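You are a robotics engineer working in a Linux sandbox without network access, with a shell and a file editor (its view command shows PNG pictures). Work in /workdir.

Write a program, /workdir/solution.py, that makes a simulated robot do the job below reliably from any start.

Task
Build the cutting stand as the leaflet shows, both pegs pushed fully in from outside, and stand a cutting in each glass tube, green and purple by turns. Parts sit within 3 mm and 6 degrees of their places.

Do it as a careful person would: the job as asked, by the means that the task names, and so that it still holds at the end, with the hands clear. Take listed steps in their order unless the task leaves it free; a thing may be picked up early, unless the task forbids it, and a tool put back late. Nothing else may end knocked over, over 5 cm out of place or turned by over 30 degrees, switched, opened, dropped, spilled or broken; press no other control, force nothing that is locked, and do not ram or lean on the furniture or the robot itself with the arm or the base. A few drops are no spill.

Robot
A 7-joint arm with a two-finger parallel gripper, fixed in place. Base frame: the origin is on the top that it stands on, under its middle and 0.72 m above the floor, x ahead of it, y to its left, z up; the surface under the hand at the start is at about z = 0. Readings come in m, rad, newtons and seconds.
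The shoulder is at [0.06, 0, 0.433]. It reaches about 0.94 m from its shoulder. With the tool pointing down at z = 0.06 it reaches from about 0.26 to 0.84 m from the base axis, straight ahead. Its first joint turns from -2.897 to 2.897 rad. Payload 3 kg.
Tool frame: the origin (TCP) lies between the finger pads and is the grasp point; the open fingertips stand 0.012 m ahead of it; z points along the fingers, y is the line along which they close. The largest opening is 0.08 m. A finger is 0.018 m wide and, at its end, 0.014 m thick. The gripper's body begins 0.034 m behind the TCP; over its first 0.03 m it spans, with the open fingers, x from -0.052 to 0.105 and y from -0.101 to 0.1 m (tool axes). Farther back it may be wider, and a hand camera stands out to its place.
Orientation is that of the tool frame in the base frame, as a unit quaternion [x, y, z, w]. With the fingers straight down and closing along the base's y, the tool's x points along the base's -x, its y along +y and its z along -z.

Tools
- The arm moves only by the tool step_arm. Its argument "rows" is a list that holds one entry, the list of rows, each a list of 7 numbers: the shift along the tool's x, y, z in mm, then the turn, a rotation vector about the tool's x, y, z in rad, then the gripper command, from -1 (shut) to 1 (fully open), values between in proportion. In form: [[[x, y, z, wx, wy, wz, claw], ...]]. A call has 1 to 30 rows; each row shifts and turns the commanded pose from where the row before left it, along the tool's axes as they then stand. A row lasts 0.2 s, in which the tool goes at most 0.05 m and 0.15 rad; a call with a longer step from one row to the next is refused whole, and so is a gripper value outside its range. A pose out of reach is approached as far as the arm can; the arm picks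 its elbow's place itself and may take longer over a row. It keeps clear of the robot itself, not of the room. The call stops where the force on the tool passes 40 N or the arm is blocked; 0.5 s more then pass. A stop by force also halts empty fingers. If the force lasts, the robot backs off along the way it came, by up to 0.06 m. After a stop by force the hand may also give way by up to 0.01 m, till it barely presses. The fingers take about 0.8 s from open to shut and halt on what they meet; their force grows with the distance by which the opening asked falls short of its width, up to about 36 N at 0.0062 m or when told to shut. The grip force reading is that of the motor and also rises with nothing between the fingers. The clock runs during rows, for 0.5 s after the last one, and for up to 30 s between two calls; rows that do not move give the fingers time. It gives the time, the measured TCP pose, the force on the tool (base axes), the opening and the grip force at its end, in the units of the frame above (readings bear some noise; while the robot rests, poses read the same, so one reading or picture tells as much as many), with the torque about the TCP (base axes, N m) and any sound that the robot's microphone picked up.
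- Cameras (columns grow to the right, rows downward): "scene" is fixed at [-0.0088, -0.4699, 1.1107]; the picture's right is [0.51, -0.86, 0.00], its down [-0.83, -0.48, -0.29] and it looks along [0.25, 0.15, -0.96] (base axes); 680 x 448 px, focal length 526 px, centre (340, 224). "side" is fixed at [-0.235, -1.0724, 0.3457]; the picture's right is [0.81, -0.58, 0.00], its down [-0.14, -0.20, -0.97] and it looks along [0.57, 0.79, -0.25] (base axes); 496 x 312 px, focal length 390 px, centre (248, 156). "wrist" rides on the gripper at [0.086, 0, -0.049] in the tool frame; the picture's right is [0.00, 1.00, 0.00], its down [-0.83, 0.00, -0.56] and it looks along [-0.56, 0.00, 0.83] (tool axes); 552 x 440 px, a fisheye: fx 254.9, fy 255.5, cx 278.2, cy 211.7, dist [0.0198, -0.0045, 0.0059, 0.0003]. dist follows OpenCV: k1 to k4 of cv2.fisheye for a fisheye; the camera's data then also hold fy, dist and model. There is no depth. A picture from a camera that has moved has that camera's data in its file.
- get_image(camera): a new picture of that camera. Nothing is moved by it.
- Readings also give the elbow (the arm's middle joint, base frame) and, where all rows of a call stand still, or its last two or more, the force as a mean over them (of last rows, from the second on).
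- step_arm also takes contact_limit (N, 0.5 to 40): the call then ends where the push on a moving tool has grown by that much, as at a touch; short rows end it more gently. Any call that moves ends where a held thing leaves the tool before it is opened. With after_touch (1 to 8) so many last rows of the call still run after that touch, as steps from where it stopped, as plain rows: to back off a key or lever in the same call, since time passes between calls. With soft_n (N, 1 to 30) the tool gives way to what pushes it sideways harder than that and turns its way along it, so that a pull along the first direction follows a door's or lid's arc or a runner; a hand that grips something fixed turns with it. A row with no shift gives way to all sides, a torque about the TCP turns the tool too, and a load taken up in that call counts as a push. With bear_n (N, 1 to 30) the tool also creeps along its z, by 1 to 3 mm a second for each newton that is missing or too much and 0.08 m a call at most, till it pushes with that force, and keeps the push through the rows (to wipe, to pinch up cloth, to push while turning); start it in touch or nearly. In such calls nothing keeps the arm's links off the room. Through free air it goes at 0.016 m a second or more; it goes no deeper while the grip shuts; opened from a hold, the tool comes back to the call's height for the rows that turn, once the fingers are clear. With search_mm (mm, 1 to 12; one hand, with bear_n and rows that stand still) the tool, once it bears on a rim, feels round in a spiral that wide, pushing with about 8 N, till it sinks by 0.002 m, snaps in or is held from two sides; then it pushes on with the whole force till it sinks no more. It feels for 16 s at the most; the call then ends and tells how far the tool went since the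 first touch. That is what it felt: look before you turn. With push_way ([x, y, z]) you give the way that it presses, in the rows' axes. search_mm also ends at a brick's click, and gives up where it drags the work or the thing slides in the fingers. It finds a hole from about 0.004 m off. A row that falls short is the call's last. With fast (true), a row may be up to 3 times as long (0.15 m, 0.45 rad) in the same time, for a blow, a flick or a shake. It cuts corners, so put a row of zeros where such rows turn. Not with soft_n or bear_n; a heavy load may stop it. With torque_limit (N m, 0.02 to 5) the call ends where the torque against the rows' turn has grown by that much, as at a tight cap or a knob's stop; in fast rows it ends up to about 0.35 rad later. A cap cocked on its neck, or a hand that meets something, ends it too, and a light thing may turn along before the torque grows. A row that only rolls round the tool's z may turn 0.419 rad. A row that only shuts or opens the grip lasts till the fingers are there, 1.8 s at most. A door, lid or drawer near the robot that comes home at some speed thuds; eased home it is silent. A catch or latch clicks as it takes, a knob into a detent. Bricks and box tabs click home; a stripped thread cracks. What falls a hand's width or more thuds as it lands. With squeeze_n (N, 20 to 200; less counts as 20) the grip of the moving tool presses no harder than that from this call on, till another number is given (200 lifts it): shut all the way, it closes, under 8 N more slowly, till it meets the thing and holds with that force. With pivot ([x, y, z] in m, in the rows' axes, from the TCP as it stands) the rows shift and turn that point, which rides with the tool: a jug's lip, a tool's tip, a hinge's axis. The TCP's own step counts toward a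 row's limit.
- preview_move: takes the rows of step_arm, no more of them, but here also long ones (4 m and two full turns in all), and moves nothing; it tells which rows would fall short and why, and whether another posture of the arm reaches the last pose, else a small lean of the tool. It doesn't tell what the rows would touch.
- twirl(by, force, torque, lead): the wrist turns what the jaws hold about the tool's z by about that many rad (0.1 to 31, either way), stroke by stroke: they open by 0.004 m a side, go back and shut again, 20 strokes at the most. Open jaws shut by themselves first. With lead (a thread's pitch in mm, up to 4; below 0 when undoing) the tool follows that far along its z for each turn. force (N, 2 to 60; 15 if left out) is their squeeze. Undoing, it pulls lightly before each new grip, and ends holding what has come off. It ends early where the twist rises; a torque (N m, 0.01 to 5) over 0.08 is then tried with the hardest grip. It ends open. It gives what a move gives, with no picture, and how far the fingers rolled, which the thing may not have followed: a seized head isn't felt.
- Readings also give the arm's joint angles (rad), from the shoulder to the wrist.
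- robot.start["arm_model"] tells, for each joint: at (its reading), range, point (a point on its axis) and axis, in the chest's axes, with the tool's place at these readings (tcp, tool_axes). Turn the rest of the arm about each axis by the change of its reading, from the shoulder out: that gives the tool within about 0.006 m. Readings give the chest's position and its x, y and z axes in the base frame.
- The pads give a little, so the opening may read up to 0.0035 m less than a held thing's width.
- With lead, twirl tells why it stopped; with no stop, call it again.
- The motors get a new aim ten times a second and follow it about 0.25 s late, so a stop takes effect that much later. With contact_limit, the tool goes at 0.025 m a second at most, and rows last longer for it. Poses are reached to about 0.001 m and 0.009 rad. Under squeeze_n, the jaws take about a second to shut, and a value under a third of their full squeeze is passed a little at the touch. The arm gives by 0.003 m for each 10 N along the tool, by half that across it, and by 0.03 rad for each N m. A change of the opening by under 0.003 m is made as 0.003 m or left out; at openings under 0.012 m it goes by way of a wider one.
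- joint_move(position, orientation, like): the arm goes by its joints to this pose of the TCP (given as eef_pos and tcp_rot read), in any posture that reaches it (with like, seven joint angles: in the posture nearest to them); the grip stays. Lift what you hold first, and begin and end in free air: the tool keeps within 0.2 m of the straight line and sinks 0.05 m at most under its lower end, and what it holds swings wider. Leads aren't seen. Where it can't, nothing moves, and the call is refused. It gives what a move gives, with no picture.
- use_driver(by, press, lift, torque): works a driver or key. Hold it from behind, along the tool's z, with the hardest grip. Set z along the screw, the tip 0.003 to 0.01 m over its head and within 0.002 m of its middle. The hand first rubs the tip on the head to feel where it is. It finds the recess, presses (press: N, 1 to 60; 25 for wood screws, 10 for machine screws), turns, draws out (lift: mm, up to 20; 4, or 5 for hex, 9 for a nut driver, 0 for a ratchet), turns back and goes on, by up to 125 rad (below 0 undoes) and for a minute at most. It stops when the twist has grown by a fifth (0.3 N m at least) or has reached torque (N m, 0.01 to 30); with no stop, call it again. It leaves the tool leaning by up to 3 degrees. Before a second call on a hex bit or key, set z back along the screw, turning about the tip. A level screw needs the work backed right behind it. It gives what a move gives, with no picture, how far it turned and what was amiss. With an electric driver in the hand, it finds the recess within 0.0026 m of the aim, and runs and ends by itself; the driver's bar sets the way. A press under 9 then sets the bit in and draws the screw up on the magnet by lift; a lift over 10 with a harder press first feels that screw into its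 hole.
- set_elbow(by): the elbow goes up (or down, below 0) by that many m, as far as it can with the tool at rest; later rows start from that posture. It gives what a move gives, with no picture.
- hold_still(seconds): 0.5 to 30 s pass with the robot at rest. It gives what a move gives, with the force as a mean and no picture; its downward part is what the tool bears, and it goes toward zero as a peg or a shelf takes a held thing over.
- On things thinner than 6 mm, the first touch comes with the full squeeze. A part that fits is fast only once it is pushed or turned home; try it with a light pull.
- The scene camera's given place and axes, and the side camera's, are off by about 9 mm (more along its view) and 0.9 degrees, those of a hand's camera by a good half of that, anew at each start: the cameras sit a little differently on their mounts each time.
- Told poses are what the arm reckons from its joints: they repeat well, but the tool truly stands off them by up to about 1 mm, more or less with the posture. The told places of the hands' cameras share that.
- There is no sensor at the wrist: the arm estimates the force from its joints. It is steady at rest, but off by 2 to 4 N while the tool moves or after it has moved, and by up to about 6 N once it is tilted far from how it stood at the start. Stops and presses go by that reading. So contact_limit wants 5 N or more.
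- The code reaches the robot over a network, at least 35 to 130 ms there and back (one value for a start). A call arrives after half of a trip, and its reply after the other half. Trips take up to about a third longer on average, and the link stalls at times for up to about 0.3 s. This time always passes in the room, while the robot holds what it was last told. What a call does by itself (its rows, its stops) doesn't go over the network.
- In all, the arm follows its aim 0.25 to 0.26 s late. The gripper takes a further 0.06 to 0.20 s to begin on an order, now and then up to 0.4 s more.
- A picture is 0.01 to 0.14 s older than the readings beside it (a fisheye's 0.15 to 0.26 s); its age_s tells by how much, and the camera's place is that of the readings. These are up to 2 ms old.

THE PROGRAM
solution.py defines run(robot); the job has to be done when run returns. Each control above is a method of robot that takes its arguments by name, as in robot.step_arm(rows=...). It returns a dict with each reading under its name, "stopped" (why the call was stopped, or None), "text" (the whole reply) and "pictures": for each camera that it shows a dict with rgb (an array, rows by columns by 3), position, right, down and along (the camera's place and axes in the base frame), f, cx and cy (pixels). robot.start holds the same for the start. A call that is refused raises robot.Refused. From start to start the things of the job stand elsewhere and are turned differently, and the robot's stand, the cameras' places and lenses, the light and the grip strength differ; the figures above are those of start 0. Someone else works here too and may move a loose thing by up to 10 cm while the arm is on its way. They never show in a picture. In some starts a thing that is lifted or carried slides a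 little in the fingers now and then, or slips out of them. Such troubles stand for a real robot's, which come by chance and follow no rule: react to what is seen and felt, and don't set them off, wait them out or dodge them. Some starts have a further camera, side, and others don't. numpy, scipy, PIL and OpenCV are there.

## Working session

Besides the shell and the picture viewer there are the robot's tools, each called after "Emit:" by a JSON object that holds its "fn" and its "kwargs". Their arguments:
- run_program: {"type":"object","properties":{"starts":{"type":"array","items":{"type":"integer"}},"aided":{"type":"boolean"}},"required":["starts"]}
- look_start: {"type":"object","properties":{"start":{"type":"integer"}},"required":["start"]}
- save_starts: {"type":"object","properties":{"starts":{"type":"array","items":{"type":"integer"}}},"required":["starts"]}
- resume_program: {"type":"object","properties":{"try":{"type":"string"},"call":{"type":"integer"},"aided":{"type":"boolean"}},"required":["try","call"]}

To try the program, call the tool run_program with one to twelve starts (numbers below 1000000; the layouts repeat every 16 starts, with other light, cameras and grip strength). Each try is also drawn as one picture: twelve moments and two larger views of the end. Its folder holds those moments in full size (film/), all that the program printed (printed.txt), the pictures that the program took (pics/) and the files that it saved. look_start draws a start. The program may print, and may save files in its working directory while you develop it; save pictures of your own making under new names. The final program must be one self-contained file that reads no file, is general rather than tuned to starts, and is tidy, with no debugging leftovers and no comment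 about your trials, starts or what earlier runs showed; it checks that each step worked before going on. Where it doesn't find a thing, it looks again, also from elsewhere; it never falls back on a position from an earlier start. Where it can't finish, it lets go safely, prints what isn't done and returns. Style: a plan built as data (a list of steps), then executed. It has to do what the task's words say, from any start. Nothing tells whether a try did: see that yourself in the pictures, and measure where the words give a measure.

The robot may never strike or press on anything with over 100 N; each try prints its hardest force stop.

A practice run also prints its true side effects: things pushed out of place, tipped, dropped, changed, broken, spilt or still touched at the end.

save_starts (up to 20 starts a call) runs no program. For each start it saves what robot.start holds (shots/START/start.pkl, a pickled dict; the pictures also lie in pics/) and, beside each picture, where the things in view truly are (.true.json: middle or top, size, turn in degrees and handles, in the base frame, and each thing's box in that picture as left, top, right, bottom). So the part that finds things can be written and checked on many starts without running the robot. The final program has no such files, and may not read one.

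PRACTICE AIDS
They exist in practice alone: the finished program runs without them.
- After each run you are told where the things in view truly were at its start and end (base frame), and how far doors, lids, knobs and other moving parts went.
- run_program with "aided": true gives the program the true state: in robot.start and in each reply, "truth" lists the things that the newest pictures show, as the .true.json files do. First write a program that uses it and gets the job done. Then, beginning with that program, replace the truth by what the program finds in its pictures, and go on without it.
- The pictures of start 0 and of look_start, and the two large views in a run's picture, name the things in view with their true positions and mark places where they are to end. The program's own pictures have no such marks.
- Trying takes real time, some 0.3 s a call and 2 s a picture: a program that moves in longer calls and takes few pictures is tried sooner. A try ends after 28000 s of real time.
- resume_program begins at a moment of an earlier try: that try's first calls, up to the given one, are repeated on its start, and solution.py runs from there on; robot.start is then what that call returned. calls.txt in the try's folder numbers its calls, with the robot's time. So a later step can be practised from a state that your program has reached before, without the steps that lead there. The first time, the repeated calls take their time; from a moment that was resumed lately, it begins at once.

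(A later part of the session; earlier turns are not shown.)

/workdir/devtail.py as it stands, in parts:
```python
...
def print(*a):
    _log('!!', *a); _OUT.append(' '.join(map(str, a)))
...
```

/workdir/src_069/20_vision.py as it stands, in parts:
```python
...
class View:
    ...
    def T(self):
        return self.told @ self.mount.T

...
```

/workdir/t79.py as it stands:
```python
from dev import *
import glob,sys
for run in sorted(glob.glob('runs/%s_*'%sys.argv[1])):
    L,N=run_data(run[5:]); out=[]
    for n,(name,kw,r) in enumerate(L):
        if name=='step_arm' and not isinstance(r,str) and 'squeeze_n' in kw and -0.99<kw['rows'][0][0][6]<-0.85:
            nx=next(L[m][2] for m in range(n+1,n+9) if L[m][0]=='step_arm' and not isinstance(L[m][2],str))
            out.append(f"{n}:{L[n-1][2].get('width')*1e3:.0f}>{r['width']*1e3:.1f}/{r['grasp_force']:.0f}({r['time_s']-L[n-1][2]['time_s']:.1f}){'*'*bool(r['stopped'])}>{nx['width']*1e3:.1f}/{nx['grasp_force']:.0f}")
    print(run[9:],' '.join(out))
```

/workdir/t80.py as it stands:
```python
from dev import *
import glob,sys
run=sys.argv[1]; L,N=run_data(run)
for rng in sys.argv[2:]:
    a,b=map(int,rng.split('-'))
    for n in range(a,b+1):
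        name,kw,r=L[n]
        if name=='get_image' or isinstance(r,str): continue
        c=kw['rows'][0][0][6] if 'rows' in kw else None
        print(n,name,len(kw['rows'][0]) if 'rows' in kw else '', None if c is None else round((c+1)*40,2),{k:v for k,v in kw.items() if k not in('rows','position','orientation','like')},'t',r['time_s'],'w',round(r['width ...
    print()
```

```bash
cd /workdir && for r in 055 056 057 058 059 060 061 062 064 065 066 067; do echo "== $r: $(head -c 1100 runs/${r}_start20011/printed.txt | tr '\n' '|')"; done; cat xt.py; for r in 054 063 068 069 070; do ./py t79.py $r; done | cut -c1-260
```

```text
== 055: [0.2381, 0.7079, 0.0216] 0.0099 1074.2|2.7 3 (0, 0, 0) 1075.7 0.0025 30.9 [-1.8, 0.7, -0.1] stopped in row 3: the held thing left th|2.7 3 (0, 0, 0) 1076.8 0.0022 29.7 [-0.3, 0.3, 0.7] |
== 056: [0.2381, 0.7079, 0.0216] 0.0099 1074.2|4.3 3 (0, 0, 0) 1075.5 0.005 4.0 [-0.9, 0.4, 1.4] |4.3 3 (0, 0, 0) 1076.7 0.0049 3.4 [-0.7, 0.3, 1.3] |10 3 (0, 0, 0) 1078.0 0.0097 0.0 [-0.3, 0.3, 1.1] |4.3 3 (0, 0, 0) 1080.1 0.0045 3.2 [-0.7, 1.0, 1.4] |3.0 3 (0, 0, 0) 1081.0 0.0041 1.9 [-1.0, 0.7, 0.8] stopped in row 2: the held thing left th|3.0 3 (0, 0, 0) 1082.8 0.0029 33.6 [-1.3, 0.4, 1.6] |10 3 (0, 0, 0) 1084.0 0.0092 0.1 [-0.3, 1.0, 1.3] |2.7 3 (0, 0, 0) 1085.3 0.004 6.1 [-0.8, 1.2, 1.4] |2.7 3 (0, 0, 0) 1086.5 0.0038 5.6 [-0.7, 1.1, 1.3] |4.3 3 (0, 0, 0) 1087.7 0.0041 2.5 [-0.3, 0.9, 1.4] |2.7 3 (0, 0, 0) 1089.6 0.0029 33.0 [-0.1, 1.0, 1.3] |2.7 3 (0, 0, 0) 1090.8 0.0038 4.6 [-0.2, 0.9, 1.3] |
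== 057: [0.2381, 0.7079, 0.0216] 0.0099 1074.2|2.7 3 (0, 0, 0) 1075.7 0.0025 30.9 [-1.8, 0.7, -0.1] stopped in row 3: the held thing left th|10 1 (0, 0, 0) 1076.6 0.0104 0.0 [0.0, 0.2, 0.4] |10 10 (0, 0, -3) 1079.2 0.0104 0.1 [-0.8, -0.3, 0.0] |
== 058: [0, 16, 13.5, 9, 3.7] [[16.0, 13.0, 7.9, 4.0], [16.0, 13.0, 7.9, 4.0]]|[0, 16, 13.5, 11, 3.7] [[16.0, 13.0, 10.8, 3.8], [16.0, 13.0, 11.2, 4.1]]|[0, 14, 16.5, 11, 3.7] [[14.0, 16.9, 11.0, 4.0], [14.0, 16.9, 11.0, 4.0]]|[0, 12, 14.5, 11, 3.7] [[12.1, 14.9, 11.0, 4.0], [12.1, 14.9, 11.0, 4.0]]|[0, 12, 14.5, 9, 3.7] [[12.1, 14.9, 7.9, 4.0], [12.1, 14.9, 7.9, 4.0]]|[0, 11, 3.7] [[11.0, 4.0], [11.0, 4.0]]|[0, 9, 3.7] [[10.1, 4.0], [10.1, 4.0]]|[0, 10, 11, 3.7] [[10.1, 11.0, 4.0], [10.1, 11.0, 4.0]]|[0, 10, 9, 3.7] [[10.1, 10.1, 4.0], [10.1, 10.1, 4.0]]|[0, 3, 11, 3.7] [[2.0, 11.0, 4.0], [2.0, 11.0, 4.0]]|[0, 2, 11, 3.7] [[2.0, 11.0, 4.0], [2.0, 11.0, 4.0]]|[0, 1.6, 11, 3.7] [[2.0, 11.0, 4.0], [2.0, 11.0, 4.0]]|[0, 10, 3.7] [[10.1, 4.0], [10.1, 4.0]]|[0, 10, 3.2] [[10.1, 4.0], [10.1, 4.0]]|[0, 10, 5, 3] [[10.1, 5.8, 2.7], [10.1, 4.0, 4.0]]|[0, 10, 6, 3] [[10.1, 5.8, 2.5], [10.1, 5.9, 4.0]]|[0, 16, 6, 3.4] [[16.0, 5.9, 3.8], [16.0, 5.9, 4.0]]|[0, 20, 11, 3.7] [[20.0, 11.0, 4.0], [20.0, 11.0, 4.0]]|[0, 40, 11, 3.7] [[40.0, 11.0, 4.0], [40.0, 11.0, 4.0]]|[0, 80, 11, 3.7] [[60.1, 11.2, 4.3], [
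== 059: 0 [0.  2.4] -0.06 Fz 4.0 A 2.3/30*|1 [1.  0.4] -0.01 Fz 0.1 E 4.0/7|2 [0.7 0.7] 0.01 Fz -0.5 D 4.9/3 4.1/7|3 [-1.   1.8] 0.01 Fz 0.6 A 4.1/7|4 [-0.4  1.9] -0.03 Fz 4.5 E 4.0/6|5 [-0.1 -0.1] -0.02 Fz 0.8 D 4.3/2 3.8/5|6 [-0.7  0.3] 0.04 Fz 0.1 A 4.1/8|7 [-0.5  1. ] 0.08 Fz 4.0 E 4.1/8|8 [1.  1.7] 0.01 Fz 0.2 D 4.3/1 3.6/6|9 [-0.5 -0. ] 0.08 Fz 0.4 A 2.0/0*|10 [ 0.  -0.2] 0.02 Fz 0.8 E 2.0/0|11 [0.6 1.3] 0.07 Fz 0.7 D 4.1/1 3.6/5|12 [-1.   1.1] -0.01 Fz 0.7 A 3.4/5|13 [-1.   1.4] 0.06 Fz 1.1 E 3.8/6|14 [0.2 0.3] 0.05 Fz 1.6 D 4.1/1 2.2/0|15 [0. 1.] 0.04 Fz 0.8 A 3.6/5|16 [-0.8  2. ] 0.03 Fz 0.2 E 3.8/6|17 [0.6 0.1] 0.05 Fz 0.6 D 4.1/1 2.2/1|18 [-0.7 -0.3] 0.06 Fz 0.5 A 2.0/0*|19 [0.8 2.1] -0.0 Fz 1.1 E 3.8/6|20 [-0.5 -0.5] 0.02 Fz 0.3 D 4.0/0 2.2/0|21 [0.5 2. ] -0.03 Fz 0.5 A 3.6/6|22 [-0.6  1.4] 0.05 Fz 0.5 E 3.8/6|23 [ 1. -0.] -0.0 Fz 0.2 D 4.1/1 3.4/6|24 [0.9 0.8] 0.01 Fz 1.4 A 3.6/6|25 [-1.   1.5] 0.07 Fz 0.1 E 4.0/6|26 [0.7 2.2] 0.03 Fz 1.4 D 4.3/1 3.6/5|27 [-0.6  1.8] -0.05 Fz 0.5 A 3.6/5|28 [ 0.7 -0.3] 0.05 Fz 0.0 E 3.6/5|29 [-0.7  0.6] -0.03 Fz 1.1 D 4.3/1 3.6/6|30 [0.4 0. ] -0
== 060: 0 [0 0] 0.0 Fz 0.7 D 5.2/4 2.3/30*|1 [0 0] 0.0 Fz 0.1 D 4.3/2 3.6/5|2 [0 0] 0.0 Fz 0.3 D 4.3/1 3.6/6|
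== 061: 0 [0 0] 0.0 Fz 0.7 E 4.5/8|1 [0 0] 0.0 Fz 2.5 E 4.1/7|2 [0 0] 0.0 Fz 1.1 E 4.3/7|3 [0 0] 0.0 Fz 3.9 E 2.5/30*|
== 062: 10 2.7:9.5>3.2 3.2:9.4>2.9 3.5:10.3>2.5 3.7:10.1>4.1 3.9:10.1>4.1 3.9:10.4>4.9 4.1:10.3>4.3 4.3:9.5>4.7|9.5 2.7:9.4>2.7 3.2:10.1>2.2 3.5:9.4>2.9 3.7:10.3>4.5 3.9:9.5>4.3 3.9:9.5>3.2 4.1:10.1>4.1 4.3:10.1>4.1|10.5 2.7:10.4>2.9 3.2:10.3>2.3 3.5:11.0>3.8 3.7:10.6>3.2 3.9:10.6>3.2 3.9:10.6>3.2 4.1:10.4>4.9 4.3:10.1>4.1|11.5 2.7:12.1>2.0 3.2:11.2>2.2 3.5:11.9>3.8 3.7:11.3>4.7 3.9:12.1>4.0 3.9:11.3>4.7 4.1:12.1>4.0 4.3:11.7>3.2|16 2.7:16.4>2.5 3.2:16.4>2.9 3.5:16.4>2.9 3.7:16.0>4.0 3.9:15.7>3.2 3.9:16.2>4.3 4.1:15.7>3.2 4.3:16.4>4.7|15 2.7:14.6>3.2 3.2:15.1>2.5 3.5:14.8>3.2 3.7:14.8>3.6 3.9:15.5>4.9 3.9:14.9>3.8 4.1:15.3>4.7 4.3:14.8>3.6|17 2.7:17.5>2.9 3.2:17.1>2.2 3.5:16.6>3.2 3.7:17.1>4.1 3.9:16.9>4.0 3.9:16.7>3.2 4.1:16.6>3.1 4.3:17.3>4.7|
== 064: [0.2381, 0.7079, 0.0216] 0.0099 1074.2|2.0 3 (0, 0, 0) 1076.0 0.0034 8.6 [-0.7, 0.7, 0.4] |2.0 3 (0, 0, 0) 1077.2 0.0034 8.6 [-0.5, 0.4, 0.7] |2.0 8 (0, 0, -5) 1079.4 0.0036 9.4 [-1.7, 0.4, 0.5] |2.0 20 (0, 0, 0) 1083.9 0.0038 10.0 [-1.8, 0.6, -0.1] |
== 065: F6 3.2/8 3.2/8 | F3 3.4/8 3.4/8 | F3 3.4/7 3.4/8 | F8 3.4/8* 3.4/8* | F3 3.2/8 3.4/8 | F0 3.4/8 3.4/8 | F1 3.4/8 3.4/8 | F3 3.4/8* 3.4/7 | F4 3.4/7 3.4/8 | F1 3.4/7 3.4/8 | F2 3.4/8 3.4/8 | F1 3.4/8 3.4/8 | F0 3.4/8 3.4/8 | F2 3.4/8 3.4/8 | F2 3.2/7 3.4/8 | F2 3.4/8 3.4/8 | F5 3.4/8 3.4/8 | F4 3.4/8* 3.6/9 | F4 3.8/8 3.8/7 | F2 3.4/7 3.4/8 | F2 3.4/8 3.4/8 | F2 3.4/7 3.4/8 | F1 3.4/8 3.4/8 | F1 3.4/8 3.4/8 | F5 3.4/8 3.4/7 | F5 3.4/8* 3.4/8 | F1 3.2/7 3.4/8 | F-1 3.4/8 3.4/8 | F3 3.4/7 3.4/8 | F2 3.2/8 3.4/8 | F0 3.2/8* 3.4/9 | F3 3.4/8 3.4/7 | F0 3.4/8 3.4/8 | F0 3.4/7* 3.8/8 | F1 3.4/8 3.4/8 | F1 3.4/8 3.4/7 | F1 3.4/7 3.4/8 | F1 3.4/8 3.4/8 | F3 3.2/8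 3.4/9 | F2 6.7/0* 3.4/8 | F0 3.4/7 3.4/8 | F1 3.4/8 3.4/9 | F1 3.4/8 3.4/8 | F-0 3.4/8 3.4/8 | F1 3.4/8 3.4/8 | 
import numpy as np
from scipy.spatial.transform import Rotation
def run(robot):
    R=Rotation.from_quat(robot.start['tcp_rot']).as_matrix()
    T=[robot.start['time_s']]
    def j(op,n=3,d=(0,0,0),**k):
        d=(np.array(d)@R/n).tolist()
        r=robot.step_arm(rows=[[[*d,0,0,0,2*op/80-1]]*n],**k); T.append(r['time_s'])
        return r
    def s(r,t0): return (f"[{r['time_s']-t0:.1f}]" if 'time_s' in r else '')+f"{r['width']*1e3:.1f}/{r['grasp_force']:.0f}"+'*'*bool(r.get('stopped'))
    def watch(op,m=10):
        t0=T[-1]; out=[s(j(op,1,(0,0,0.01)),t0)]
        for _ in range(m):
            r=robot.get_image(camera='scene'); out.append(s(r,t0))
        print(op,' '.join(out))
    trial(j,s,watch,robot)
start20000 452:16>4.2/8(1.4)>4.0/7 494:16>4.2/9(1.4)>4.0/7 541:16>4.0/8(1.5)>3.8/6 607:16>3.9/7(1.4)>3.9/7 642:16>4.3/8(1.4)>4.0/8 988:10>3.8/6(1.4)>3.6/7 1023:16>3.8/7(1.4)>3.8/7
start20001 425:16>4.1/9(1.4)>3.9/8 460:16>3.9/7(1.4)>3.7/7 497:16>3.9/8(1.3)>3.7/8 533:16>3.7/7(1.5)>3.9/7 567:16>3.9/9(1.4)>3.7/7
start20004 352:16>4.3/8(1.3)>4.1/8 391:16>4.1/8(1.3)>3.8/8 429:16>4.3/8(1.4)>4.1/8 464:16>4.3/8(1.4)>4.1/8 501:16>4.1/7(1.3)>3.8/7
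start20006 349:16>4.1/8(1.3)>3.7/7 391:10>3.7/7(1.5)>3.7/7 426:16>3.7/8(1.4)>3.7/6 469:10>3.7/7(1.3)>3.7/7 505:16>4.1/8(1.4)>3.7/7 571:10>3.7/7(1.3)>3.7/6 607:16>3.7/7(1.6)>3.7/6 653:10>3.7/6(2.2)>4.1/7 690:16>3.7/7(1.4)>3.7/8
start20011 379:16>4.1/7(2.0)>4.1/6 413:10>4.0/7(1.9)>4.1/8 449:16>4.3/8(1.3)>4.1/8 489:16>4.1/7(1.4)>3.8/6 536:16>4.0/6(1.3)>4.0/6 607:10>2.5/29(1.5)*>2.2/28 643:16>3.6/5(1.4)>3.4/5
start20013 353:16>4.0/5(1.4)>3.9/5 386:10>4.3/6(1.4)>4.2/5 421:16>4.0/5(1.3)>3.9/5 458:16>4.0/6(1.3)>3.9/5 500:10>4.2/5(1.4)>4.0/4 536:16>4.6/6(1.3)>4.3/6 602:16>4.3/6(1.3)>4.2/5 631:16>4.3/6(1.4)>4.2/5
start20018 425:16>4.1/7(1.4)>3.8/6 464:10>4.0/7(1.4)>3.8/6 500:16>4.0/6(1.4)>3.8/6 541:16>4.0/7(1.4)>3.8/7 576:10>4.0/7(1.4)>3.8/6 612:16>4.0/7(1.4)>4.0/7 652:10>4.1/7(1.4)>4.0/8 686:16>4.0/8(1.9)>4.0/8
start20021 406:16>4.4/10(1.4)>3.9/8 442:16>4.4/9(1.3)>3.9/8 479:16>3.7/8(1.4)>3.5/6 514:16>4.1/8(1.3)>3.9/8 550:16>3.9/8(1.4)>3.7/8
start20023 
start20028 384:16>4.4/5(1.4)>4.2/4 426:16>4.4/5(1.4)>4.2/4 461:16>4.4/5(1.5)>4.2/5 498:16>4.4/5(1.4)>4.2/5 533:10>4.4/5(1.3)>4.2/5 570:16>4.4/5(1.4)>4.2/5
start20030 418:16>4.6/6(1.4)>4.1/5 457:10>4.1/6(2.1)>4.1/5 495:16>4.6/6(1.4)>4.1/5 534:16>4.6/6(1.4)>4.1/5 573:10>4.4/5(1.5)>4.1/5 608:16>4.1/4(1.4)>3.9/5 648:10>4.4/6(1.4)>4.1/5 684:16>4.4/5(1.4)>4.1/5
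start20031 457:16>4.4/5(1.4)>4.1/6 497:16>4.4/6(1.6)>4.4/6 536:16>4.4/6(1.6)>4.1/5 607:10>4.1/5(1.4)>4.1/5 642:16>4.1/6(1.5)>4.1/5 683:16>4.1/5(1.4)>4.1/4
start20027 388:16>4.4/6(1.7)>4.2/6 430:10>4.6/7(1.3)>4.3/6 466:16>4.1/6(1.5)>4.1/6 503:16>4.4/6(1.7)>4.2/6 575:16>4.2/6(1.4)>4.1/6 610:16>4.1/6(1.4)>4.0/5
start20032 460:16>4.3/10(1.4)>4.0/8 501:16>4.0/8(1.4)>3.6/7 541:16>4.3/9(1.3)>4.0/9 582:16>4.0/9(1.4)>3.6/7 619:16>4.3/10(1.3)>4.0/9
start20034 456:16>4.7/7(1.8)>4.3/6 501:16>4.3/7(1.3)>4.3/6 537:10>4.0/6(1.4)>3.7/5 574:16>4.3/6(1.3)>4.0/6 615:10>4.3/6(1.4)>4.0/6 662:10>4.0/6(1.3)>4.0/5 698:16>4.0/5(1.3)>4.0/5 738:16>4.3/6(1.3)>4.0/5
start20035 361:16>4.3/8(1.4)>3.9/6 399:16>4.3/7(1.3)>4.3/7 439:10>4.3/7(1.3)>3.9/6 475:16>3.9/7(1.4)>3.9/7 511:16>3.9/6(1.4)>3.9/6 572:10>4.3/7(1.3)>4.3/6 607:16>4.3/7(1.4)>4.3/7
start20037 363:16>4.4/6(1.4)>4.1/6 402:16>4.4/6(1.4)>4.1/6 440:16>4.4/6(1.4)>4.1/6 475:16>4.4/6(1.5)>4.1/6 511:16>4.4/6(1.5)>4.1/6
start20039 385:16>4.1/8(1.4)>3.7/7 422:16>4.1/8(1.3)>3.7/7 458:16>4.1/8(1.6)>3.7/7 496:10>4.4/9(1.4)>4.1/8 552:16>4.1/8(1.4)>3.7/7 587:16>4.1/8(1.4)>3.7/7
start20040 427:16>4.0/8(1.4)>3.8/7 463:16>4.3/8(1.3)>4.2/8 504:16>4.2/7(1.4)>3.7/6 539:16>4.2/8(1.5)>4.2/8 576:16>4.0/7(1.3)>3.8/7 613:10>4.2/8(1.7)>4.2/8 667:16>3.8/7(1.4)>3.8/7
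start20041 370:16>4.4/10(1.3)>4.0/9 409:16>4.4/10(1.4)>4.0/9 446:16>3.8/8(1.4)>3.6/8 482:16>4.2/9(1.4)>4.0/8 518:10>4.4/10(1.4)>3.6/8 553:16>3.8/8(1.3)>3.8/8
start20042 346:16>4.3/9(1.4)>4.1/7 385:16>3.8/7(1.4)>3.8/4 422:16>4.3/9(1.3)>4.1/7 492:16>4.1/8(1.3)>2.3/36 564:16>3.8/7(1.4)>3.8/6 618:16>4.1/7(1.4)>3.8/6 658:16>1.7/37(1.5)*>1.7/36
start20044 399:16>4.3/5(1.3)>4.1/4 458:16>4.5/6(1.4)>4.2/6 494:16>4.3/6(1.5)>4.1/5 529:10>4.3/5(1.3)>4.3/5 565:16>4.3/5(1.3)>4.1/5 595:16>4.3/6(1.5)>4.3/5
start20045 342:16>3.8/6(1.3)>4.0/4 378:10>4.2/8(1.4)>3.8/6 416:16>3.2/4(1.5)>3.2/4 454:16>4.2/8(1.4)>3.8/7 495:10>4.0/7(1.4)>3.8/7 531:16>4.2/8(1.3)>4.0/8 598:10>4.0/8(1.4)>3.8/7 637:16>1.9/36(2.1)*>1.5/37
start20046 420:16>4.4/6(1.5)>4.2/5 458:10>4.6/6(1.4)>4.4/5 497:16>4.2/6(1.5)>4.0/5 535:16>4.4/7(1.5)>4.2/5 571:10>4.2/5(1.4)>4.2/5 607:16>4.4/5(1.4)>4.2/5 643:10>4.4/6(1.4)>4.2/6 680:16>4.2/5(1.5)>4.0/5
start30000 455:16>4.1/8(1.3)>3.8/7 498:16>3.8/7(1.8)>3.8/6 542:16>4.3/9(1.4)>4.1/7 583:16>3.8/7(1.7)>3.8/6 621:16>4.3/8(1.4)>4.1/7
start30001 434:16>4.3/8(1.4)>4.0/7 469:16>3.9/6(1.4)>3.7/6 506:16>4.2/7(1.4)>3.9/6 544:16>4.0/6(1.6)>3.9/6 579:16>4.2/7(1.4)>3.9/6
start30002 424:16>4.1/9(1.4)>4.1/7 477:16>4.1/8(1.5)>4.1/7 520:10>3.7/7(1.4)>3.7/7 548:10>4.1/8(1.4)>3.7/7 583:16>4.4/9(1.4)>4.1/7 620:10>4.1/7(1.4)>4.1/7 650:16>4.1/8(1.5)>4.1/8 718:16>4.1/8(1.4)>3.7/7
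start30003 
start30004 
start30005 376:16>4.3/8(1.4)>4.1/7 413:16>4.3/8(1.4)>4.1/7 452:16>4.1/7(1.4)>3.8/7 488:16>4.3/7(1.5)>4.1/7 525:16>4.1/7(1.8)>3.8/7
start30006 373:16>4.2/8(1.4)>3.8/8 445:10>3.8/7(1.4)>3.8/6 480:16>3.8/7(1.4)>3.8/7 516:10>3.8/7(1.4)>3.8/7 629:16>4.2/7(1.4)>3.8/7 667:16>4.2/8(1.3)>3.8/7 702:10>4.2/8(1.4)>3.8/8 738:16>3.8/7(1.4)>3.8/7
start30007 452:16>4.2/8(1.4)>4.2/8 489:16>4.2/8(1.4)>4.2/8 527:16>4.2/8(1.4)>4.0/7 564:10>4.2/8(1.4)>4.2/8 602:16>4.0/6(1.4)>3.8/6 641:16>4.2/8(1.4)>4.0/7 698:16>4.2/8(1.4)>4.0/8
start30008 458:16>3.9/6(1.3)>3.8/5 494:16>4.3/7(1.4)>4.1/7 535:16>4.2/7(1.4)>4.0/5 570:16>4.4/7(1.4)>4.2/6 607:16>4.0/6(1.4)>3.8/5 644:10>4.4/7(1.4)>4.2/6 680:16>4.2/6(1.4)>4.1/5
start30009 380:16>4.0/8(1.4)>4.0/8 421:16>4.3/9(1.3)>4.0/8 456:16>3.7/6(1.3)>3.5/6 587:16>4.0/8(1.3)>4.0/7 626:16>3.7/7(1.4)>3.7/7
start30010 423:16>4.2/7(1.4)>4.2/6 460:16>3.8/6(1.4)>3.8/7 498:16>4.6/8(1.3)>4.2/7 567:16>3.8/6(1.4)>3.8/5 624:16>3.8/6(1.4)>3.8/6
start30011 419:16>4.2/9(1.4)>4.2/9 459:10>3.8/8(1.4)>3.8/7 495:16>4.2/8(1.3)>3.8/7 532:16>4.2/9(1.4)>3.8/9 578:16>3.8/7(1.4)>3.8/6 703:10>3.8/8(1.4)>3.8/7 738:16>3.8/8(1.3)>3.8/8
start30012 
start30013 348:16>4.0/9(1.4)>3.8/8 380:10>4.0/8(1.4)>3.8/8 415:16>3.7/7(1.6)>3.6/7 452:16>4.2/10(1.3)>3.8/9 492:10>3.8/8(1.3)>3.7/8 530:16>4.0/8(1.4)>3.8/8 598:10>3.8/9(1.4)>3.8/8 634:16>3.8/8(1.4)>3.6/7
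start30014 382:16>4.4/7(1.4)>4.0/6 419:10>4.0/6(1.3)>3.8/6 455:16>4.2/7(1.4)>4.0/6 492:16>4.2/7(1.3)>4.0/6 528:16>4.2/7(1.3)>4.0/6 571:10>4.4/7(1.3)>4.0/6 607:16>4.0/6(1.4)>3.8/6
start30015 428:16>3.8/7(1.5)>3.7/6 466:16>4.3/8(1.4)>4.1/8 503:16>4.2/8(1.4)>4.0/7 576:10>4.1/8(1.4)>3.8/7 612:16>3.8/7(1.8)>3.7/6 650:16>4.1/8(1.4)>4.0/7
start30016 417:16>4.2/8(1.4)>4.2/8 454:16>3.8/7(1.4)>3.8/6 491:16>4.6/8(1.4)>4.2/8 533:16>3.8/7(1.4)>3.8/6 570:16>4.2/9(1.4)>4.2/8
start30017 393:16>4.1/7(1.9)>4.1/8 429:16>4.1/8(1.4)>3.8/7 466:16>3.8/6(1.6)>3.5/6 503:16>4.1/8(1.4)>3.8/7 539:16>3.8/7(1.4)>3.8/6
start30018 410:16>4.2/8(1.4)>4.2/8 455:16>4.2/8(1.4)>3.9/7 496:10>3.9/7(1.4)>3.6/6 533:16>3.9/7(1.4)>3.9/7 570:10>3.9/7(1.4)>3.9/8 605:16>3.9/7(1.5)>3.9/7 644:10>3.9/7(1.6)>3.6/6 680:16>3.9/7(1.5)>3.9/7
start30019 359:16>4.1/9(1.5)>4.1/8 395:16>4.4/9(1.3)>4.1/8 432:10>4.1/8(1.3)>3.7/7 472:16>4.1/9(1.3)>4.1/8 508:16>4.1/9(1.3)>3.7/7 568:10>4.1/9(1.4)>4.1/9 603:16>4.1/8(1.4)>3.7/8
start30020 414:16>4.5/7(1.4)>4.2/6 453:16>4.2/6(1.4)>4.0/5 493:16>4.3/6(1.4)>4.2/6 528:16>4.5/6(1.6)>4.2/6 563:16>4.2/5(1.4)>4.2/5
start30021 401:16>4.6/7(1.4)>4.2/6 438:16>1.8/0(1.5)>15.7/0 492:16>4.2/6(1.4)>4.2/6 529:16>4.2/7(1.4)>3.8/6 594:10>4.2/6(1.4)>3.8/5 630:16>4.2/6(1.4)>4.2/6 666:16>4.2/6(1.3)>3.8/6
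start30022 375:16>4.3/7(1.5)>4.0/6 413:10>4.0/5(1.4)>4.0/5 449:16>4.0/6(1.5)>4.0/6 486:10>4.0/6(1.5)>4.0/6 523:16>4.0/6(1.6)>4.0/5 584:10>4.0/6(1.5)>4.0/5 619:16>4.3/6(1.5)>4.0/6 684:10>4.3/7(1.5)>4.0/6 722:16>4.0/6(1.5)>3.6/5
start30023 418:16>4.0/6(2.2)>4.0/8 454:16>4.0/7(2.2)>4.0/7 488:16>4.0/8(1.4)>3.8/8 524:10>4.0/6(2.2)>4.0/8 561:16>3.8/7(1.4)>3.6/7 600:16>4.0/8(1.4)>3.8/8
start30012 391:16>4.2/8(1.3)>3.8/7 447:16>4.2/8(1.4)>4.2/8 484:16>4.2/7(1.4)>3.8/7 521:16>4.2/8(1.3)>3.8/6 557:16>3.8/6(1.5)>3.8/6 595:10>4.2/8(1.4)>3.8/6 631:16>4.2/8(1.6)>4.2/7
start30021 365:16>4.6/7(1.4)>4.2/6 400:16>4.6/6(1.3)>4.2/6 442:16>4.2/6(1.4)>3.8/6 478:16>4.6/7(1.3)>4.2/6 515:16>4.2/6(1.4)>4.2/6
start30024 477:16>3.8/6(1.4)>3.5/5 515:16>4.3/8(1.4)>4.1/8 556:16>4.1/8(1.6)>3.8/6 590:16>4.1/7(1.8)>3.8/7 633:16>3.8/7(1.4)>3.5/6 670:16>4.3/8(1.4)>4.1/8
start30025 387:16>4.3/8(1.4)>4.0/8 424:16>4.3/8(1.4)>4.0/8 459:16>4.0/8(1.5)>4.0/7 495:16>4.3/9(1.4)>4.0/8 533:10>4.3/8(1.5)>4.0/7 569:16>4.3/8(1.4)>4.0/8
start30026 383:16>4.5/7(1.4)>4.2/6 419:16>4.0/5(1.4)>4.0/6 457:16>4.5/7(1.4)>4.2/6 525:16>3.5/4(1.4)>4.0/6 581:16>4.2/6(1.4)>4.0/6
start30027 442:16>3.2/44(2.0)>4.0/7 482:10>3.2/7(1.9)*>3.4/8 518:16>3.6/7(1.4)>3.4/6 555:16>2.8/44(1.9)>2.2/44 623:16>3.2/4(1.9)>3.2/5 660:16>4.0/8(1.4)>3.8/8
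start30028 
start30029 395:16>4.0/6(1.5)>3.7/6 428:10>4.3/6(1.4)>4.0/6 465:16>4.3/7(1.4)>4.0/6 502:16>4.3/8(1.8)>4.0/7 542:10>4.0/7(1.4)>3.7/6 578:16>4.3/7(1.6)>4.0/7 651:10>4.3/7(1.4)>4.0/6 688:16>4.0/6(1.4)>3.7/6
start30030 388:16>4.1/8(1.4)>3.8/7 439:10>4.1/8(1.5)>3.8/7 503:16>4.3/8(1.6)>3.8/8 538:10>4.3/8(1.4)>4.1/8 575:16>4.1/8(1.6)>3.8/8 611:16>4.3/8(1.4)>4.1/8 648:10>4.1/8(1.4)>3.8/6 684:16>3.8/7(1.4)>3.8/7 720:16>4.1/8(1.6)>3.8/7
start30031 433:16>4.0/8(1.3)>3.7/7 471:16>4.3/9(1.6)>4.0/9 508:16>4.0/9(1.4)>4.0/8 581:10>4.0/9(1.4)>3.7/8 617:16>4.0/8(1.4)>3.7/6 656:16>4.0/8(1.4)>4.0/8
start30032 397:16>4.3/9(1.4)>4.1/8 433:16>4.0/7(1.3)>3.8/6 471:16>4.3/9(1.4)>4.1/8 515:16>4.1/8(1.7)>4.0/7 556:16>4.1/9(1.4)>4.0/7
start30033 431:16>4.0/7(1.9)>4.0/8 468:16>4.0/7(1.5)>3.6/6 505:16>4.0/7(1.4)>3.6/6 540:16>3.6/5(2.0)>4.0/6 576:16>2.9/36(2.0)>3.2/5
```

```bash
cd /workdir && for r in 052_start3014 053_start3014 064_start20011 065_start20011 059_start20011; do echo "=== $r"; cat runs/$r/solution.py | tail -32; done; cat runs/065_start20011/printed.txt | cut -c1-3000; cat runs/071_start30027/printed.txt | cut -c1-2500
```

```text
=== 052_start3014
import numpy as np
from scipy.spatial.transform import Rotation
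def run(robot):
    R=Rotation.from_quat(robot.start['tcp_rot']).as_matrix()
    def j(ops,d=(0,0,0),**k):
        d=(np.array(d)@R/len(ops)).tolist()
        r=robot.step_arm(rows=[[[*d,0,0,0,2*op/80-1] for op in ops]],**k)
        return r['width'],r['grasp_force'],r['eef_pos'],r['force'],r['time_s'],r['stopped']
    rng=np.random.default_rng(1)
    out=[]
    for k in range(N):
        w,b=trial(j,rng,k)
        out.append(f"{w[0]*1e3:.1f}>{b[0]*1e3:.1f}/{b[1]:.0f}({b[4]-w[4]:.1f})"+'*'*bool(b[5]))
        if b[1]>25: break
    print(len(out),' '.join(out))
N=40
def trial(j,rng,k):
    via=(10,16)[k%4==3]
    j([10]*3); j([10]*2,(0,0,15)); j([0]); j([via]); w=j([via]*3,(0,0,-15))
    return w,j([2.9]*3)
=== 053_start3014
import numpy as np
from scipy.spatial.transform import Rotation
def run(robot):
    R=Rotation.from_quat(robot.start['tcp_rot']).as_matrix()
    def j(ops,d=(0,0,0),**k):
        d=(np.array(d)@R/len(ops)).tolist()
        r=robot.step_arm(rows=[[[*d,0,0,0,2*op/80-1] for op in ops]],**k)
        return r['width'],r['grasp_force'],r['eef_pos'],r['force'],r['time_s'],r['stopped']
    rng=np.random.default_rng(1)
    out=[]
    for k in range(N):
        w,b=trial(j,rng,k)
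        out.append(f"{w[0]*1e3:.1f}>{b[0]*1e3:.1f}/{b[1]:.0f}({b[4]-w[4]:.1f})"+'*'*bool(b[5]))
        if b[1]>25: break
    print(len(out),' '.join(out))
N=60
def trial(j,rng,k):
    via=(16,10)[k%4==3]
    j([via]*3); j([via]*2,(0,0,15)); j([0]*3); j([via]*3); w=j([via]*3,(0,0,-15))
    return w,j([2.7]*3)
=== 064_start20011
import numpy as np
def run(robot):
    print(robot.start['eef_pos'],robot.start['width'],robot.start['time_s'])
    def j(op,n=3,d=(0,0,0),**k):
        r=robot.step_arm(rows=[[[*d,0,0,0,2*op/80-1]]*n],**k)
        print(op,n,d,r['time_s'],r['width'],r['grasp_force'],r['force'],(r['stopped'] or '')[:40])
        return r
    j(2.0,squeeze_n=200)
    j(2.0)
    j(2.0,8,(0,0,-5),contact_limit=10)
    j(2.0,20)
=== 065_start20011
import numpy as np
from scipy.spatial.transform import Rotation
def run(robot):
    R0=Rotation.from_quat(robot.start['tcp_rot']).as_matrix()
    at=np.zeros(3); yaw=[0.0]
    def j(op,n=3,to=None,turn=None,**k):
        d=np.zeros(3); w=0
        if to is not None:
            d=Rotation.from_rotvec([0,0,-yaw[0]]).apply(np.array(to)-at)/n; at[:]=to
        if turn is not None:
            w=(turn-yaw[0])/n; yaw[0]=turn
        r=robot.step_arm(rows=[[[*d.tolist(),0,0,w,2*op/80-1]]*n],**k)
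        return r
    def s(r): return f"{r['width']*1e3:.1f}/{r['grasp_force']:.0f}"+'*'*bool(r['stopped'])
    def again(p,turn=None,via=10):
        j(10,1); j(10,2,at-[0,0,15]); j(0,1); j(via,1)
        if turn is not None: j(via,1,turn=turn)
        j(via,1,np.array(p)-[0,0,15]); return j(via,4,p)
    rng=np.random.default_rng(SEED)
    for k in range(N):
        p=np.array([0,rng.uniform(-1.1,1.1),rng.uniform(0.3,2.8)]); t=rng.uniform(-0.14,0.14)
        r=again(p,t)
        print(f"F{r['force'][2]:.0f}",trial(j,s,again,p,k),end=' | ')
N,SEED=45,5
def trial(j,s,again,p,k):
    return s(j(2.0))+' '+s(j(2.0,6))
=== 059_start20011
import numpy as np
from scipy.spatial.transform import Rotation
def run(robot):
    R0=Rotation.from_quat(robot.start['tcp_rot']).as_matrix()
    at=np.zeros(3); yaw=[0.0]
    def j(op,n=3,to=None,turn=None,**k):
        d=np.zeros(3); w=0
        if to is not None:
            d=Rotation.from_rotvec([0,0,-yaw[0]]).apply(np.array(to)-at)/n; at[:]=to
        if turn is not None:
            w=(turn-yaw[0])/n; yaw[0]=turn
        r=robot.step_arm(rows=[[[*d.tolist(),0,0,w,2*op/80-1]]*n],**k)
        return r
    def s(r): return f"{r['width']*1e3:.1f}/{r['grasp_force']:.0f}"+'*'*bool(r['stopped'])
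    def again(p,turn=None,via=10):
        j(10,1); j(10,2,at-[0,0,15]); j(0,1); j(via,1)
        if turn is not None: j(via,1,turn=turn)
        j(via,1,np.array(p)-[0,0,15]); return j(via,4,p)
    rng=np.random.default_rng(SEED)
    for k in range(N):
        p=np.array([0,rng.uniform(-1.1,1.1),rng.uniform(-0.5,2.5)]); t=rng.uniform(-0.08,0.08)
        r=again(p,t)
        print(k,p[1:].round(1),round(t,2),'Fz',r['force'][2],trial(j,s,again,p,k))
N,SEED=45,1
def trial(j,s,again,p,k):
    if k%3==0: return 'A '+s(j(2.7))
    if k%3==1: return 'E '+s(j(2.7,1))
    b=j(4.3); again(p); return 'D '+s(b)+' '+s(j(2.7))
F6 3.2/8 3.2/8 | F3 3.4/8 3.4/8 | F3 3.4/7 3.4/8 | F8 3.4/8* 3.4/8* | F3 3.2/8 3.4/8 | F0 3.4/8 3.4/8 | F1 3.4/8 3.4/8 | F3 3.4/8* 3.4/7 | F4 3.4/7 3.4/8 | F1 3.4/7 3.4/8 | F2 3.4/8 3.4/8 | F1 3.4/8 3.4/8 | F0 3.4/8 3.4/8 | F2 3.4/8 3.4/8 | F2 3.2/7 3.4/8 | F2 3.4/8 3.4/8 | F5 3.4/8 3.4/8 | F4 3.4/8* 3.6/9 | F4 3.8/8 3.8/7 | F2 3.4/7 3.4/8 | F2 3.4/8 3.4/8 | F2 3.4/7 3.4/8 | F1 3.4/8 3.4/8 | F1 3.4/8 3.4/8 | F5 3.4/8 3.4/7 | F5 3.4/8* 3.4/8 | F1 3.2/7 3.4/8 | F-1 3.4/8 3.4/8 | F3 3.4/7 3.4/8 | F2 3.2/8 3.4/8 | F0 3.2/8* 3.4/9 | F3 3.4/8 3.4/7 | F0 3.4/8 3.4/8 | F0 3.4/7* 3.8/8 | F1 3.4/8 3.4/8 | F1 3.4/8 3.4/7 | F1 3.4/7 3.4/8 | F1 3.4/8 3.4/8 | F3 3.2/8 3.4/9 | F2 6.7/0* 3.4/8 | F0 3.4/7 3.4/8 | F1 3.4/8 3.4/9 | F1 3.4/8 3.4/8 | F-0 3.4/8 3.4/8 | F1 3.4/8 3.4/8 | 
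16 2.7 2.0/0(1.4) 2.0/0(1.4) 2.0/0(1.4) 2.0/0(1.4) 2.0/0(1.6) 2.0/0(1.4) 2.0/0(1.4) 2.0/0(1.4) 2.0/0(1.4) 2.0/0(1.6)
10 2.7 2.0/0(1.4) 2.0/0(1.6) 2.0/0(1.3) 2.0/0(1.4) 2.0/0(1.4) 2.0/0(1.3) 2.0/0(1.4) 2.0/0(1.4) 2.0/0(1.3) 2.0/0(1.4)
16 2.0 2.0/0(1.4) 2.0/0(1.3) 2.0/0(1.5) 2.0/0(1.4) 2.0/0(1.4) 2.0/0(1.5) 2.0/0(1.4) 2.0/0(1.4) 2.0/0(1.4) 2.0/0(1.4)
16 3.2 4.0/0(1.4) 4.0/0(1.4) 4.0/0(1.4) 4.0/0(1.4) 4.0/0(1.3) 4.0/0(1.4) 4.0/0(1.4) 4.0/0(1.3) 4.0/0(1.4) 4.0/0(1.4)
7 2.7 1.8/0(1.5) 2.4/0(1.6) 2.0/0(1.8) 2.4/0(1.5) 3.2/0(1.6) 3.2/0(1.8) 2.4/0(1.5) 1.8/0(1.8) 2.0/0(1.8) 3.2/0(1.6)
0.4 0.0/34(1.4) 0.0/34(1.2) 0.0/34(1.1) 0.0/34(1.2) 0.0/34(1.2)
0.8 0.0/34(1.4) 0.0/34(1.2) 0.0/33(1.2) 0.0/34(1.1) 0.0/34(1.2)
1.2 0.0/34(1.4) 0.0/34(1.1) 0.0/34(1.2) 0.0/34(1.2) 0.0/34(1.2)
1.6 2.0/0(1.4) 2.0/0(1.2) 2.0/0(1.2) 2.0/0(1.1) 2.0/0(1.2)
2.0 2.0/0(1.3) 2.0/0(1.2) 2.0/0(1.2) 2.0/0(1.2) 2.0/0(1.2)
2.4 2.0/0(1.4) 2.0/0(1.2) 2.0/0(1.2) 2.0/0(1.1) 2.0/0(1.2)
```

```bash
cd /workdir && ./py t80.py 070_start30027 436-444 | cut -c1-220; sed -n 434,443p runs/070_start30027/calls.txt | cut -c1-200
```

```text
436 joint_move  None {} t 711.8 w 0.0 F 32.8 [-0.5, 0.1, 0.3] [180. 534. 181.] 
437 joint_move  None {} t 712.9 w 0.0 F 32.9 [-0.3, 0.6, 1.7] [181. 534. 121.] 
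438 step_arm 3 16.0 {} t 714.3 w 16.0 F 0.1 [-0.3, 0.4, 1.5] [181. 534. 121.] 
440 step_arm 8 16.0 {'contact_limit': 10} t 717.9 w 16.0 F 0.1 [0.0, -0.7, 0.7] [213. 579. 121.] 
441 step_arm 6 16.0 {'contact_limit': 10} t 719.6 w 16.0 F 0.0 [-0.3, 0.1, 0.4] [216. 583. 120.] 
442 step_arm 3 2.7 {'squeeze_n': 200} t 721.6 w 3.2 F 43.7 [-0.5, -0.1, 0.7] [216. 583. 120.] 
443 step_arm 7 2.7 {'contact_limit': 10} t 724.5 w 4.0 F 7.4 [-0.4, 1.2, -0.8] [216. 583. 169.] 
444 step_arm 7 2.7 {'contact_limit': 10} t 727.5 w 4.0 F 6.8 [-0.2, 1.1, -2.2] [216. 583. 219.] 

434 701.5 s step_arm
435 704.8 s joint_move
436 711.8 s joint_move
437 712.9 s joint_move
438 714.3 s step_arm
439 714.3 s get_image
440 717.9 s step_arm
441 719.6 s step_arm
442 721.6 s step_arm
443 724.5 s step_arm
```

```bash
cd /workdir && cat > solution.py <<'EOF'
import numpy as np
from scipy.spatial.transform import Rotation
def run(robot):
    at=np.zeros(3); yaw=[0.0]; T=[robot.start['time_s']]
    R=Rotation.from_quat(robot.start['tcp_rot']).as_matrix()
    back=np.array([-35.,-49,1])@R; back*=15/np.linalg.norm(back)
    def j(op,n=3,to=None,**k):
        d=np.zeros(3)
        if to is not None:
            d=(np.array(to)-at)/n; at[:]=to
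        r=robot.step_arm(rows=[[[*d.tolist(),0,0,0,2*op/80-1]]*n],**k); T.append(r['time_s'])
        return r
    def s(r): return f"{r['width']*1e3:.1f}/{r['grasp_force']:.0f}"+'*'*bool(r['stopped'])
    def again(p,via):
        j(16,1); j(16,2,back); j(0,3,squeeze_n=200); j(via,3); return j(via,4,p)
    rng=np.random.default_rng(2)
    for ask,N in ((2.0,30),(1.7,15),(2.3,15),(2.7,20),(2.0,25),(1.7,15)):
        out=[]
        for k in range(N):
            p=np.array([0,rng.uniform(-1,1),rng.uniform(-0.7,0.7)])
            again(p,(16,16,10)[k%3])
            a=j(ask,squeeze_n=200); t=T[-1]-T[-2]
            b=j(ask,6,at+[0,0,-0.3],contact_limit=10)
            out.append(f"{s(a)}({t:.1f}){s(b)}")
        print(ask,' '.join(out))
EOF
```

```text
(no output)
```

Emit:
{"fn": "resume_program", "kwargs": {"try": "070_start30027", "call": 441}}

```text
start 30027: the program ran to its end; ended at 1866 s after 840 calls; force stops 0; side effects: cs cutting0 broken; cs cutting0 is still touched; picture: runs/072_start30027/film.png
truly, at the start (base frame, m): cutting stand base middle [0.319, 0.381, 0.011], turned 86.0 degrees; stand end middle [0.198, 0.142, 0.067], turned 85.0 degrees; cross peg middle [0.394, 0.122, 0.015], turned -66.0 degrees; stand end middle [0.278, 0.134, 0.067], turned 85.0 degrees; cross peg middle [0.35, 0.126, 0.015], turned -66.0 degrees; lower rail middle [0.274, 0.044, 0.02], turned 175.0 degrees; top rail middle [0.266, -0.043, 0.02], turned 175.0 degrees; glass tube middle [0.336, 0.591, 0.066], turned 92.0 degrees; mint cutting middle [0.219, 0.587, 0.086], turned 92.0 degrees; glass tube middle [0.334, 0.641, 0.066], turned 92.0 degrees; inch plant cutting middle [0.214, 0.736, 0.086], turned 92.0 degrees; glass tube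 middle [0.332, 0.691, 0.066], turned 92.0 degrees; mint cutting middle [0.217, 0.637, 0.086], turned 92.0 degrees; glass tube middle [0.331, 0.741, 0.066], turned 92.0 degrees; inch plant cutting middle [0.291, 0.772, 0.012], turned 177.0 degrees; glass tube middle [0.329, 0.791, 0.066], turned 92.0 degrees
truly, at the end (base frame, m): cutting stand base middle [0.317, 0.344, 0.011], turned 104.0 degrees; stand end middle [0.345, 0.229, 0.063], turned 104.0 degrees; cross peg middle [0.345, 0.227, 0.106], turned -76.0 degrees; stand end middle [0.289, 0.459, 0.063], turned 104.0 degrees; cross peg middle [0.288, 0.462, 0.106], turned -78.0 degrees; lower rail middle [0.317, 0.344, 0.051], turned -76.0 degrees; top rail middle [0.317, 0.344, 0.093], turned -76.0 degrees; glass tube middle [0.308, 0.382, 0.075], turned -16.0 degrees; mint cutting middle [0.227, 0.594, 0.086], turned 150.0 degrees; glass tube middle [0.298, 0.421, 0.075], turned 104.0 degrees; inch plant cutting middle [0.216, 0.739, 0.086], turned 92.0 degrees; glass tube middle [0.317, 0.343, 0.075], turned -106.0 degrees; mint cutting middle [0.22, 0.639, 0.086], turned 92.0 degrees; glass tube middle [0.326, 0.305, 0.075], turned -91.0 degrees; inch plant cutting middle [0.291, 0.772, 0.012], turned 177.0 degrees; glass tube middle [0.336, 0.266, 0.075], turned -62.0 degrees
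2.0 3.6/14(1.6)3.6/14 3.6/12(2.1)3.6/13 3.6/13(2.3)3.6/13 3.6/13(1.6)3.6/13 3.6/13(2.1)3.6/14 3.4/13(1.6)3.4/13 3.4/14(1.6)3.6/13 3.6/13(1.6)3.6/14 3.6/13(1.9)3.6/14 3.4/13(1.6)3.4/13 3.4/13(2.1)3.4/13 3.4/13(2.1)3.4/13 3.4/12(1.6)3.6/13 3.4/13(1.6)3.6/13 3.4/11(1.6)3.6/11 3.6/13(1.9)3.6/13 3.6/13(1.6)3.6/13 3.6/14(1.5)3.6/13 3.4/13(1.6)3.6/13 3.6/13(1.9)3.6/13 3.6/13(1.6)3.6/14 3.6/12(1.5)3.6/13 3.6/13(1.9)3.6/13 3.4/13(1.6)3.4/13 3.6/13(1.6)3.6/12 3.6/13(1.6)3.6/13 3.6/13(1.6)3.6/13 3.2/8(2.1)3.4/9 3.2/13(1.6)3.2/13 3.2/9(1.6)3.4/9
1.7 3.2/13(1.8)3.2/13 3.0/13(1.6)3.2/13 3.2/13(1.5)3.2/13 3.2/13(1.9)3.2/12 3.2/12(1.9)3.2/12 3.2/13(1.6)3.2/13 3.2/13(2.0)3.2/13 3.2/13(1.6)3.2/12 3.2/13(1.6)3.2/12 3.2/10(1.9)3.2/10 3.2/13(1.8)3.2/14 3.2/13(1.8)3.2/13 3.2/14(2.1)3.2/13 3.2/13(1.9)3.2/13 3.6/17(2.1)3.6/16
2.3 3.6/12(1.9)3.6/12 3.6/10(1.9)3.6/11 3.6/9(1.9)3.6/10 3.6/10(1.9)3.6/10 3.6/10(2.1)3.6/10 3.6/10(1.9)3.6/9 3.6/11(1.9)3.6/11 3.6/11(1.9)3.6/11 3.6/13(1.8)3.6/13 3.6/12(1.9)3.6/12 2.8/43(2.0)3.6/6 2.6/44(2.2)2.0/44* 3.4/6(1.4)3.2/6 3.2/6(1.4)3.2/5 3.4/6(1.3)3.2/4
2.7 3.6/6(1.4)3.2/6 3.4/6(1.3)3.2/5 3.4/6(1.4)3.2/6 3.4/6(1.6)3.2/5 3.4/7(1.4)3.2/6 3.2/6(1.3)3.2/5 3.2/5(1.4)3.2/5 3.2/6(1.6)3.2/5 3.2/6(1.4)3.2/5 3.2/6(1.3)3.2/6 3.4/6(1.4)3.2/6 3.4/6(1.3)3.2/6 3.4/6(1.4)3.2/5 3.4/6(1.3)3.2/5 3.4/6(1.4)3.2/6 3.4/6(1.3)3.2/5 3.2/6(1.4)3.2/5 3.2/6(1.3)3.2/5 3.2/6(1.4)3.2/5 3.4/7(1.5)3.2/5
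2.0 1.6/44*(1.4)1.6/44 1.6/44*(1.4)1.6/44 1.6/44*(1.3)1.6/44 1.6/44*(1.3)1.6/44 1.4/44*(1.3)1.6/44 1.6/43*(1.2)1.6/44 1.6/44*(1.2)1.6/43 1.6/44*(1.2)1.6/44 1.6/44*(1.2)1.6/44 1.6/44*(1.3)1.6/44 1.6/44*(1.3)1.6/44 1.6/44*(1.2)1.6/44 1.4/44*(1.2)1.4/44 1.6/44*(1.2)1.6/44 1.6/44*(1.3)1.6/44 1.6/44*(1.2)1.6/44 1.6/44*(1.3)1.6/44 1.6/44*(1.3)1.6/44 1.6/44*(1.3)1.6/44 1.6/44*(1.3)1.6/44 1.4/44*(1.1)1.6/44 1.6/44*(1.2)1.6/44 1.6/43*(1.5)1.6/44 2.4/1*(1.1)2.4/4 1.6/44*(1.3)1.6/44
1.7 2.4/6*(1.8)2.4/7 1.6/44*(1.4)1.6/44 1.6/44*(1.3)1.6/44 1.6/44*(1.5)1.6/44 1.6/44*(1.5)1.6/44 1.6/44*(1.5)1.6/44 1.6/43*(1.2)1.6/44 1.6/44*(1.4)1.6/44 1.6/44*(1.3)1.4/44 1.6/44*(1.5)1.4/44 1.4/44*(1.3)1.4/44 1.6/44*(1.4)1.6/44 1.6/44*(1.4)1.6/44 1.6/44*(1.4)1.6/44 1.6/44*(1.4)1.4/44
```

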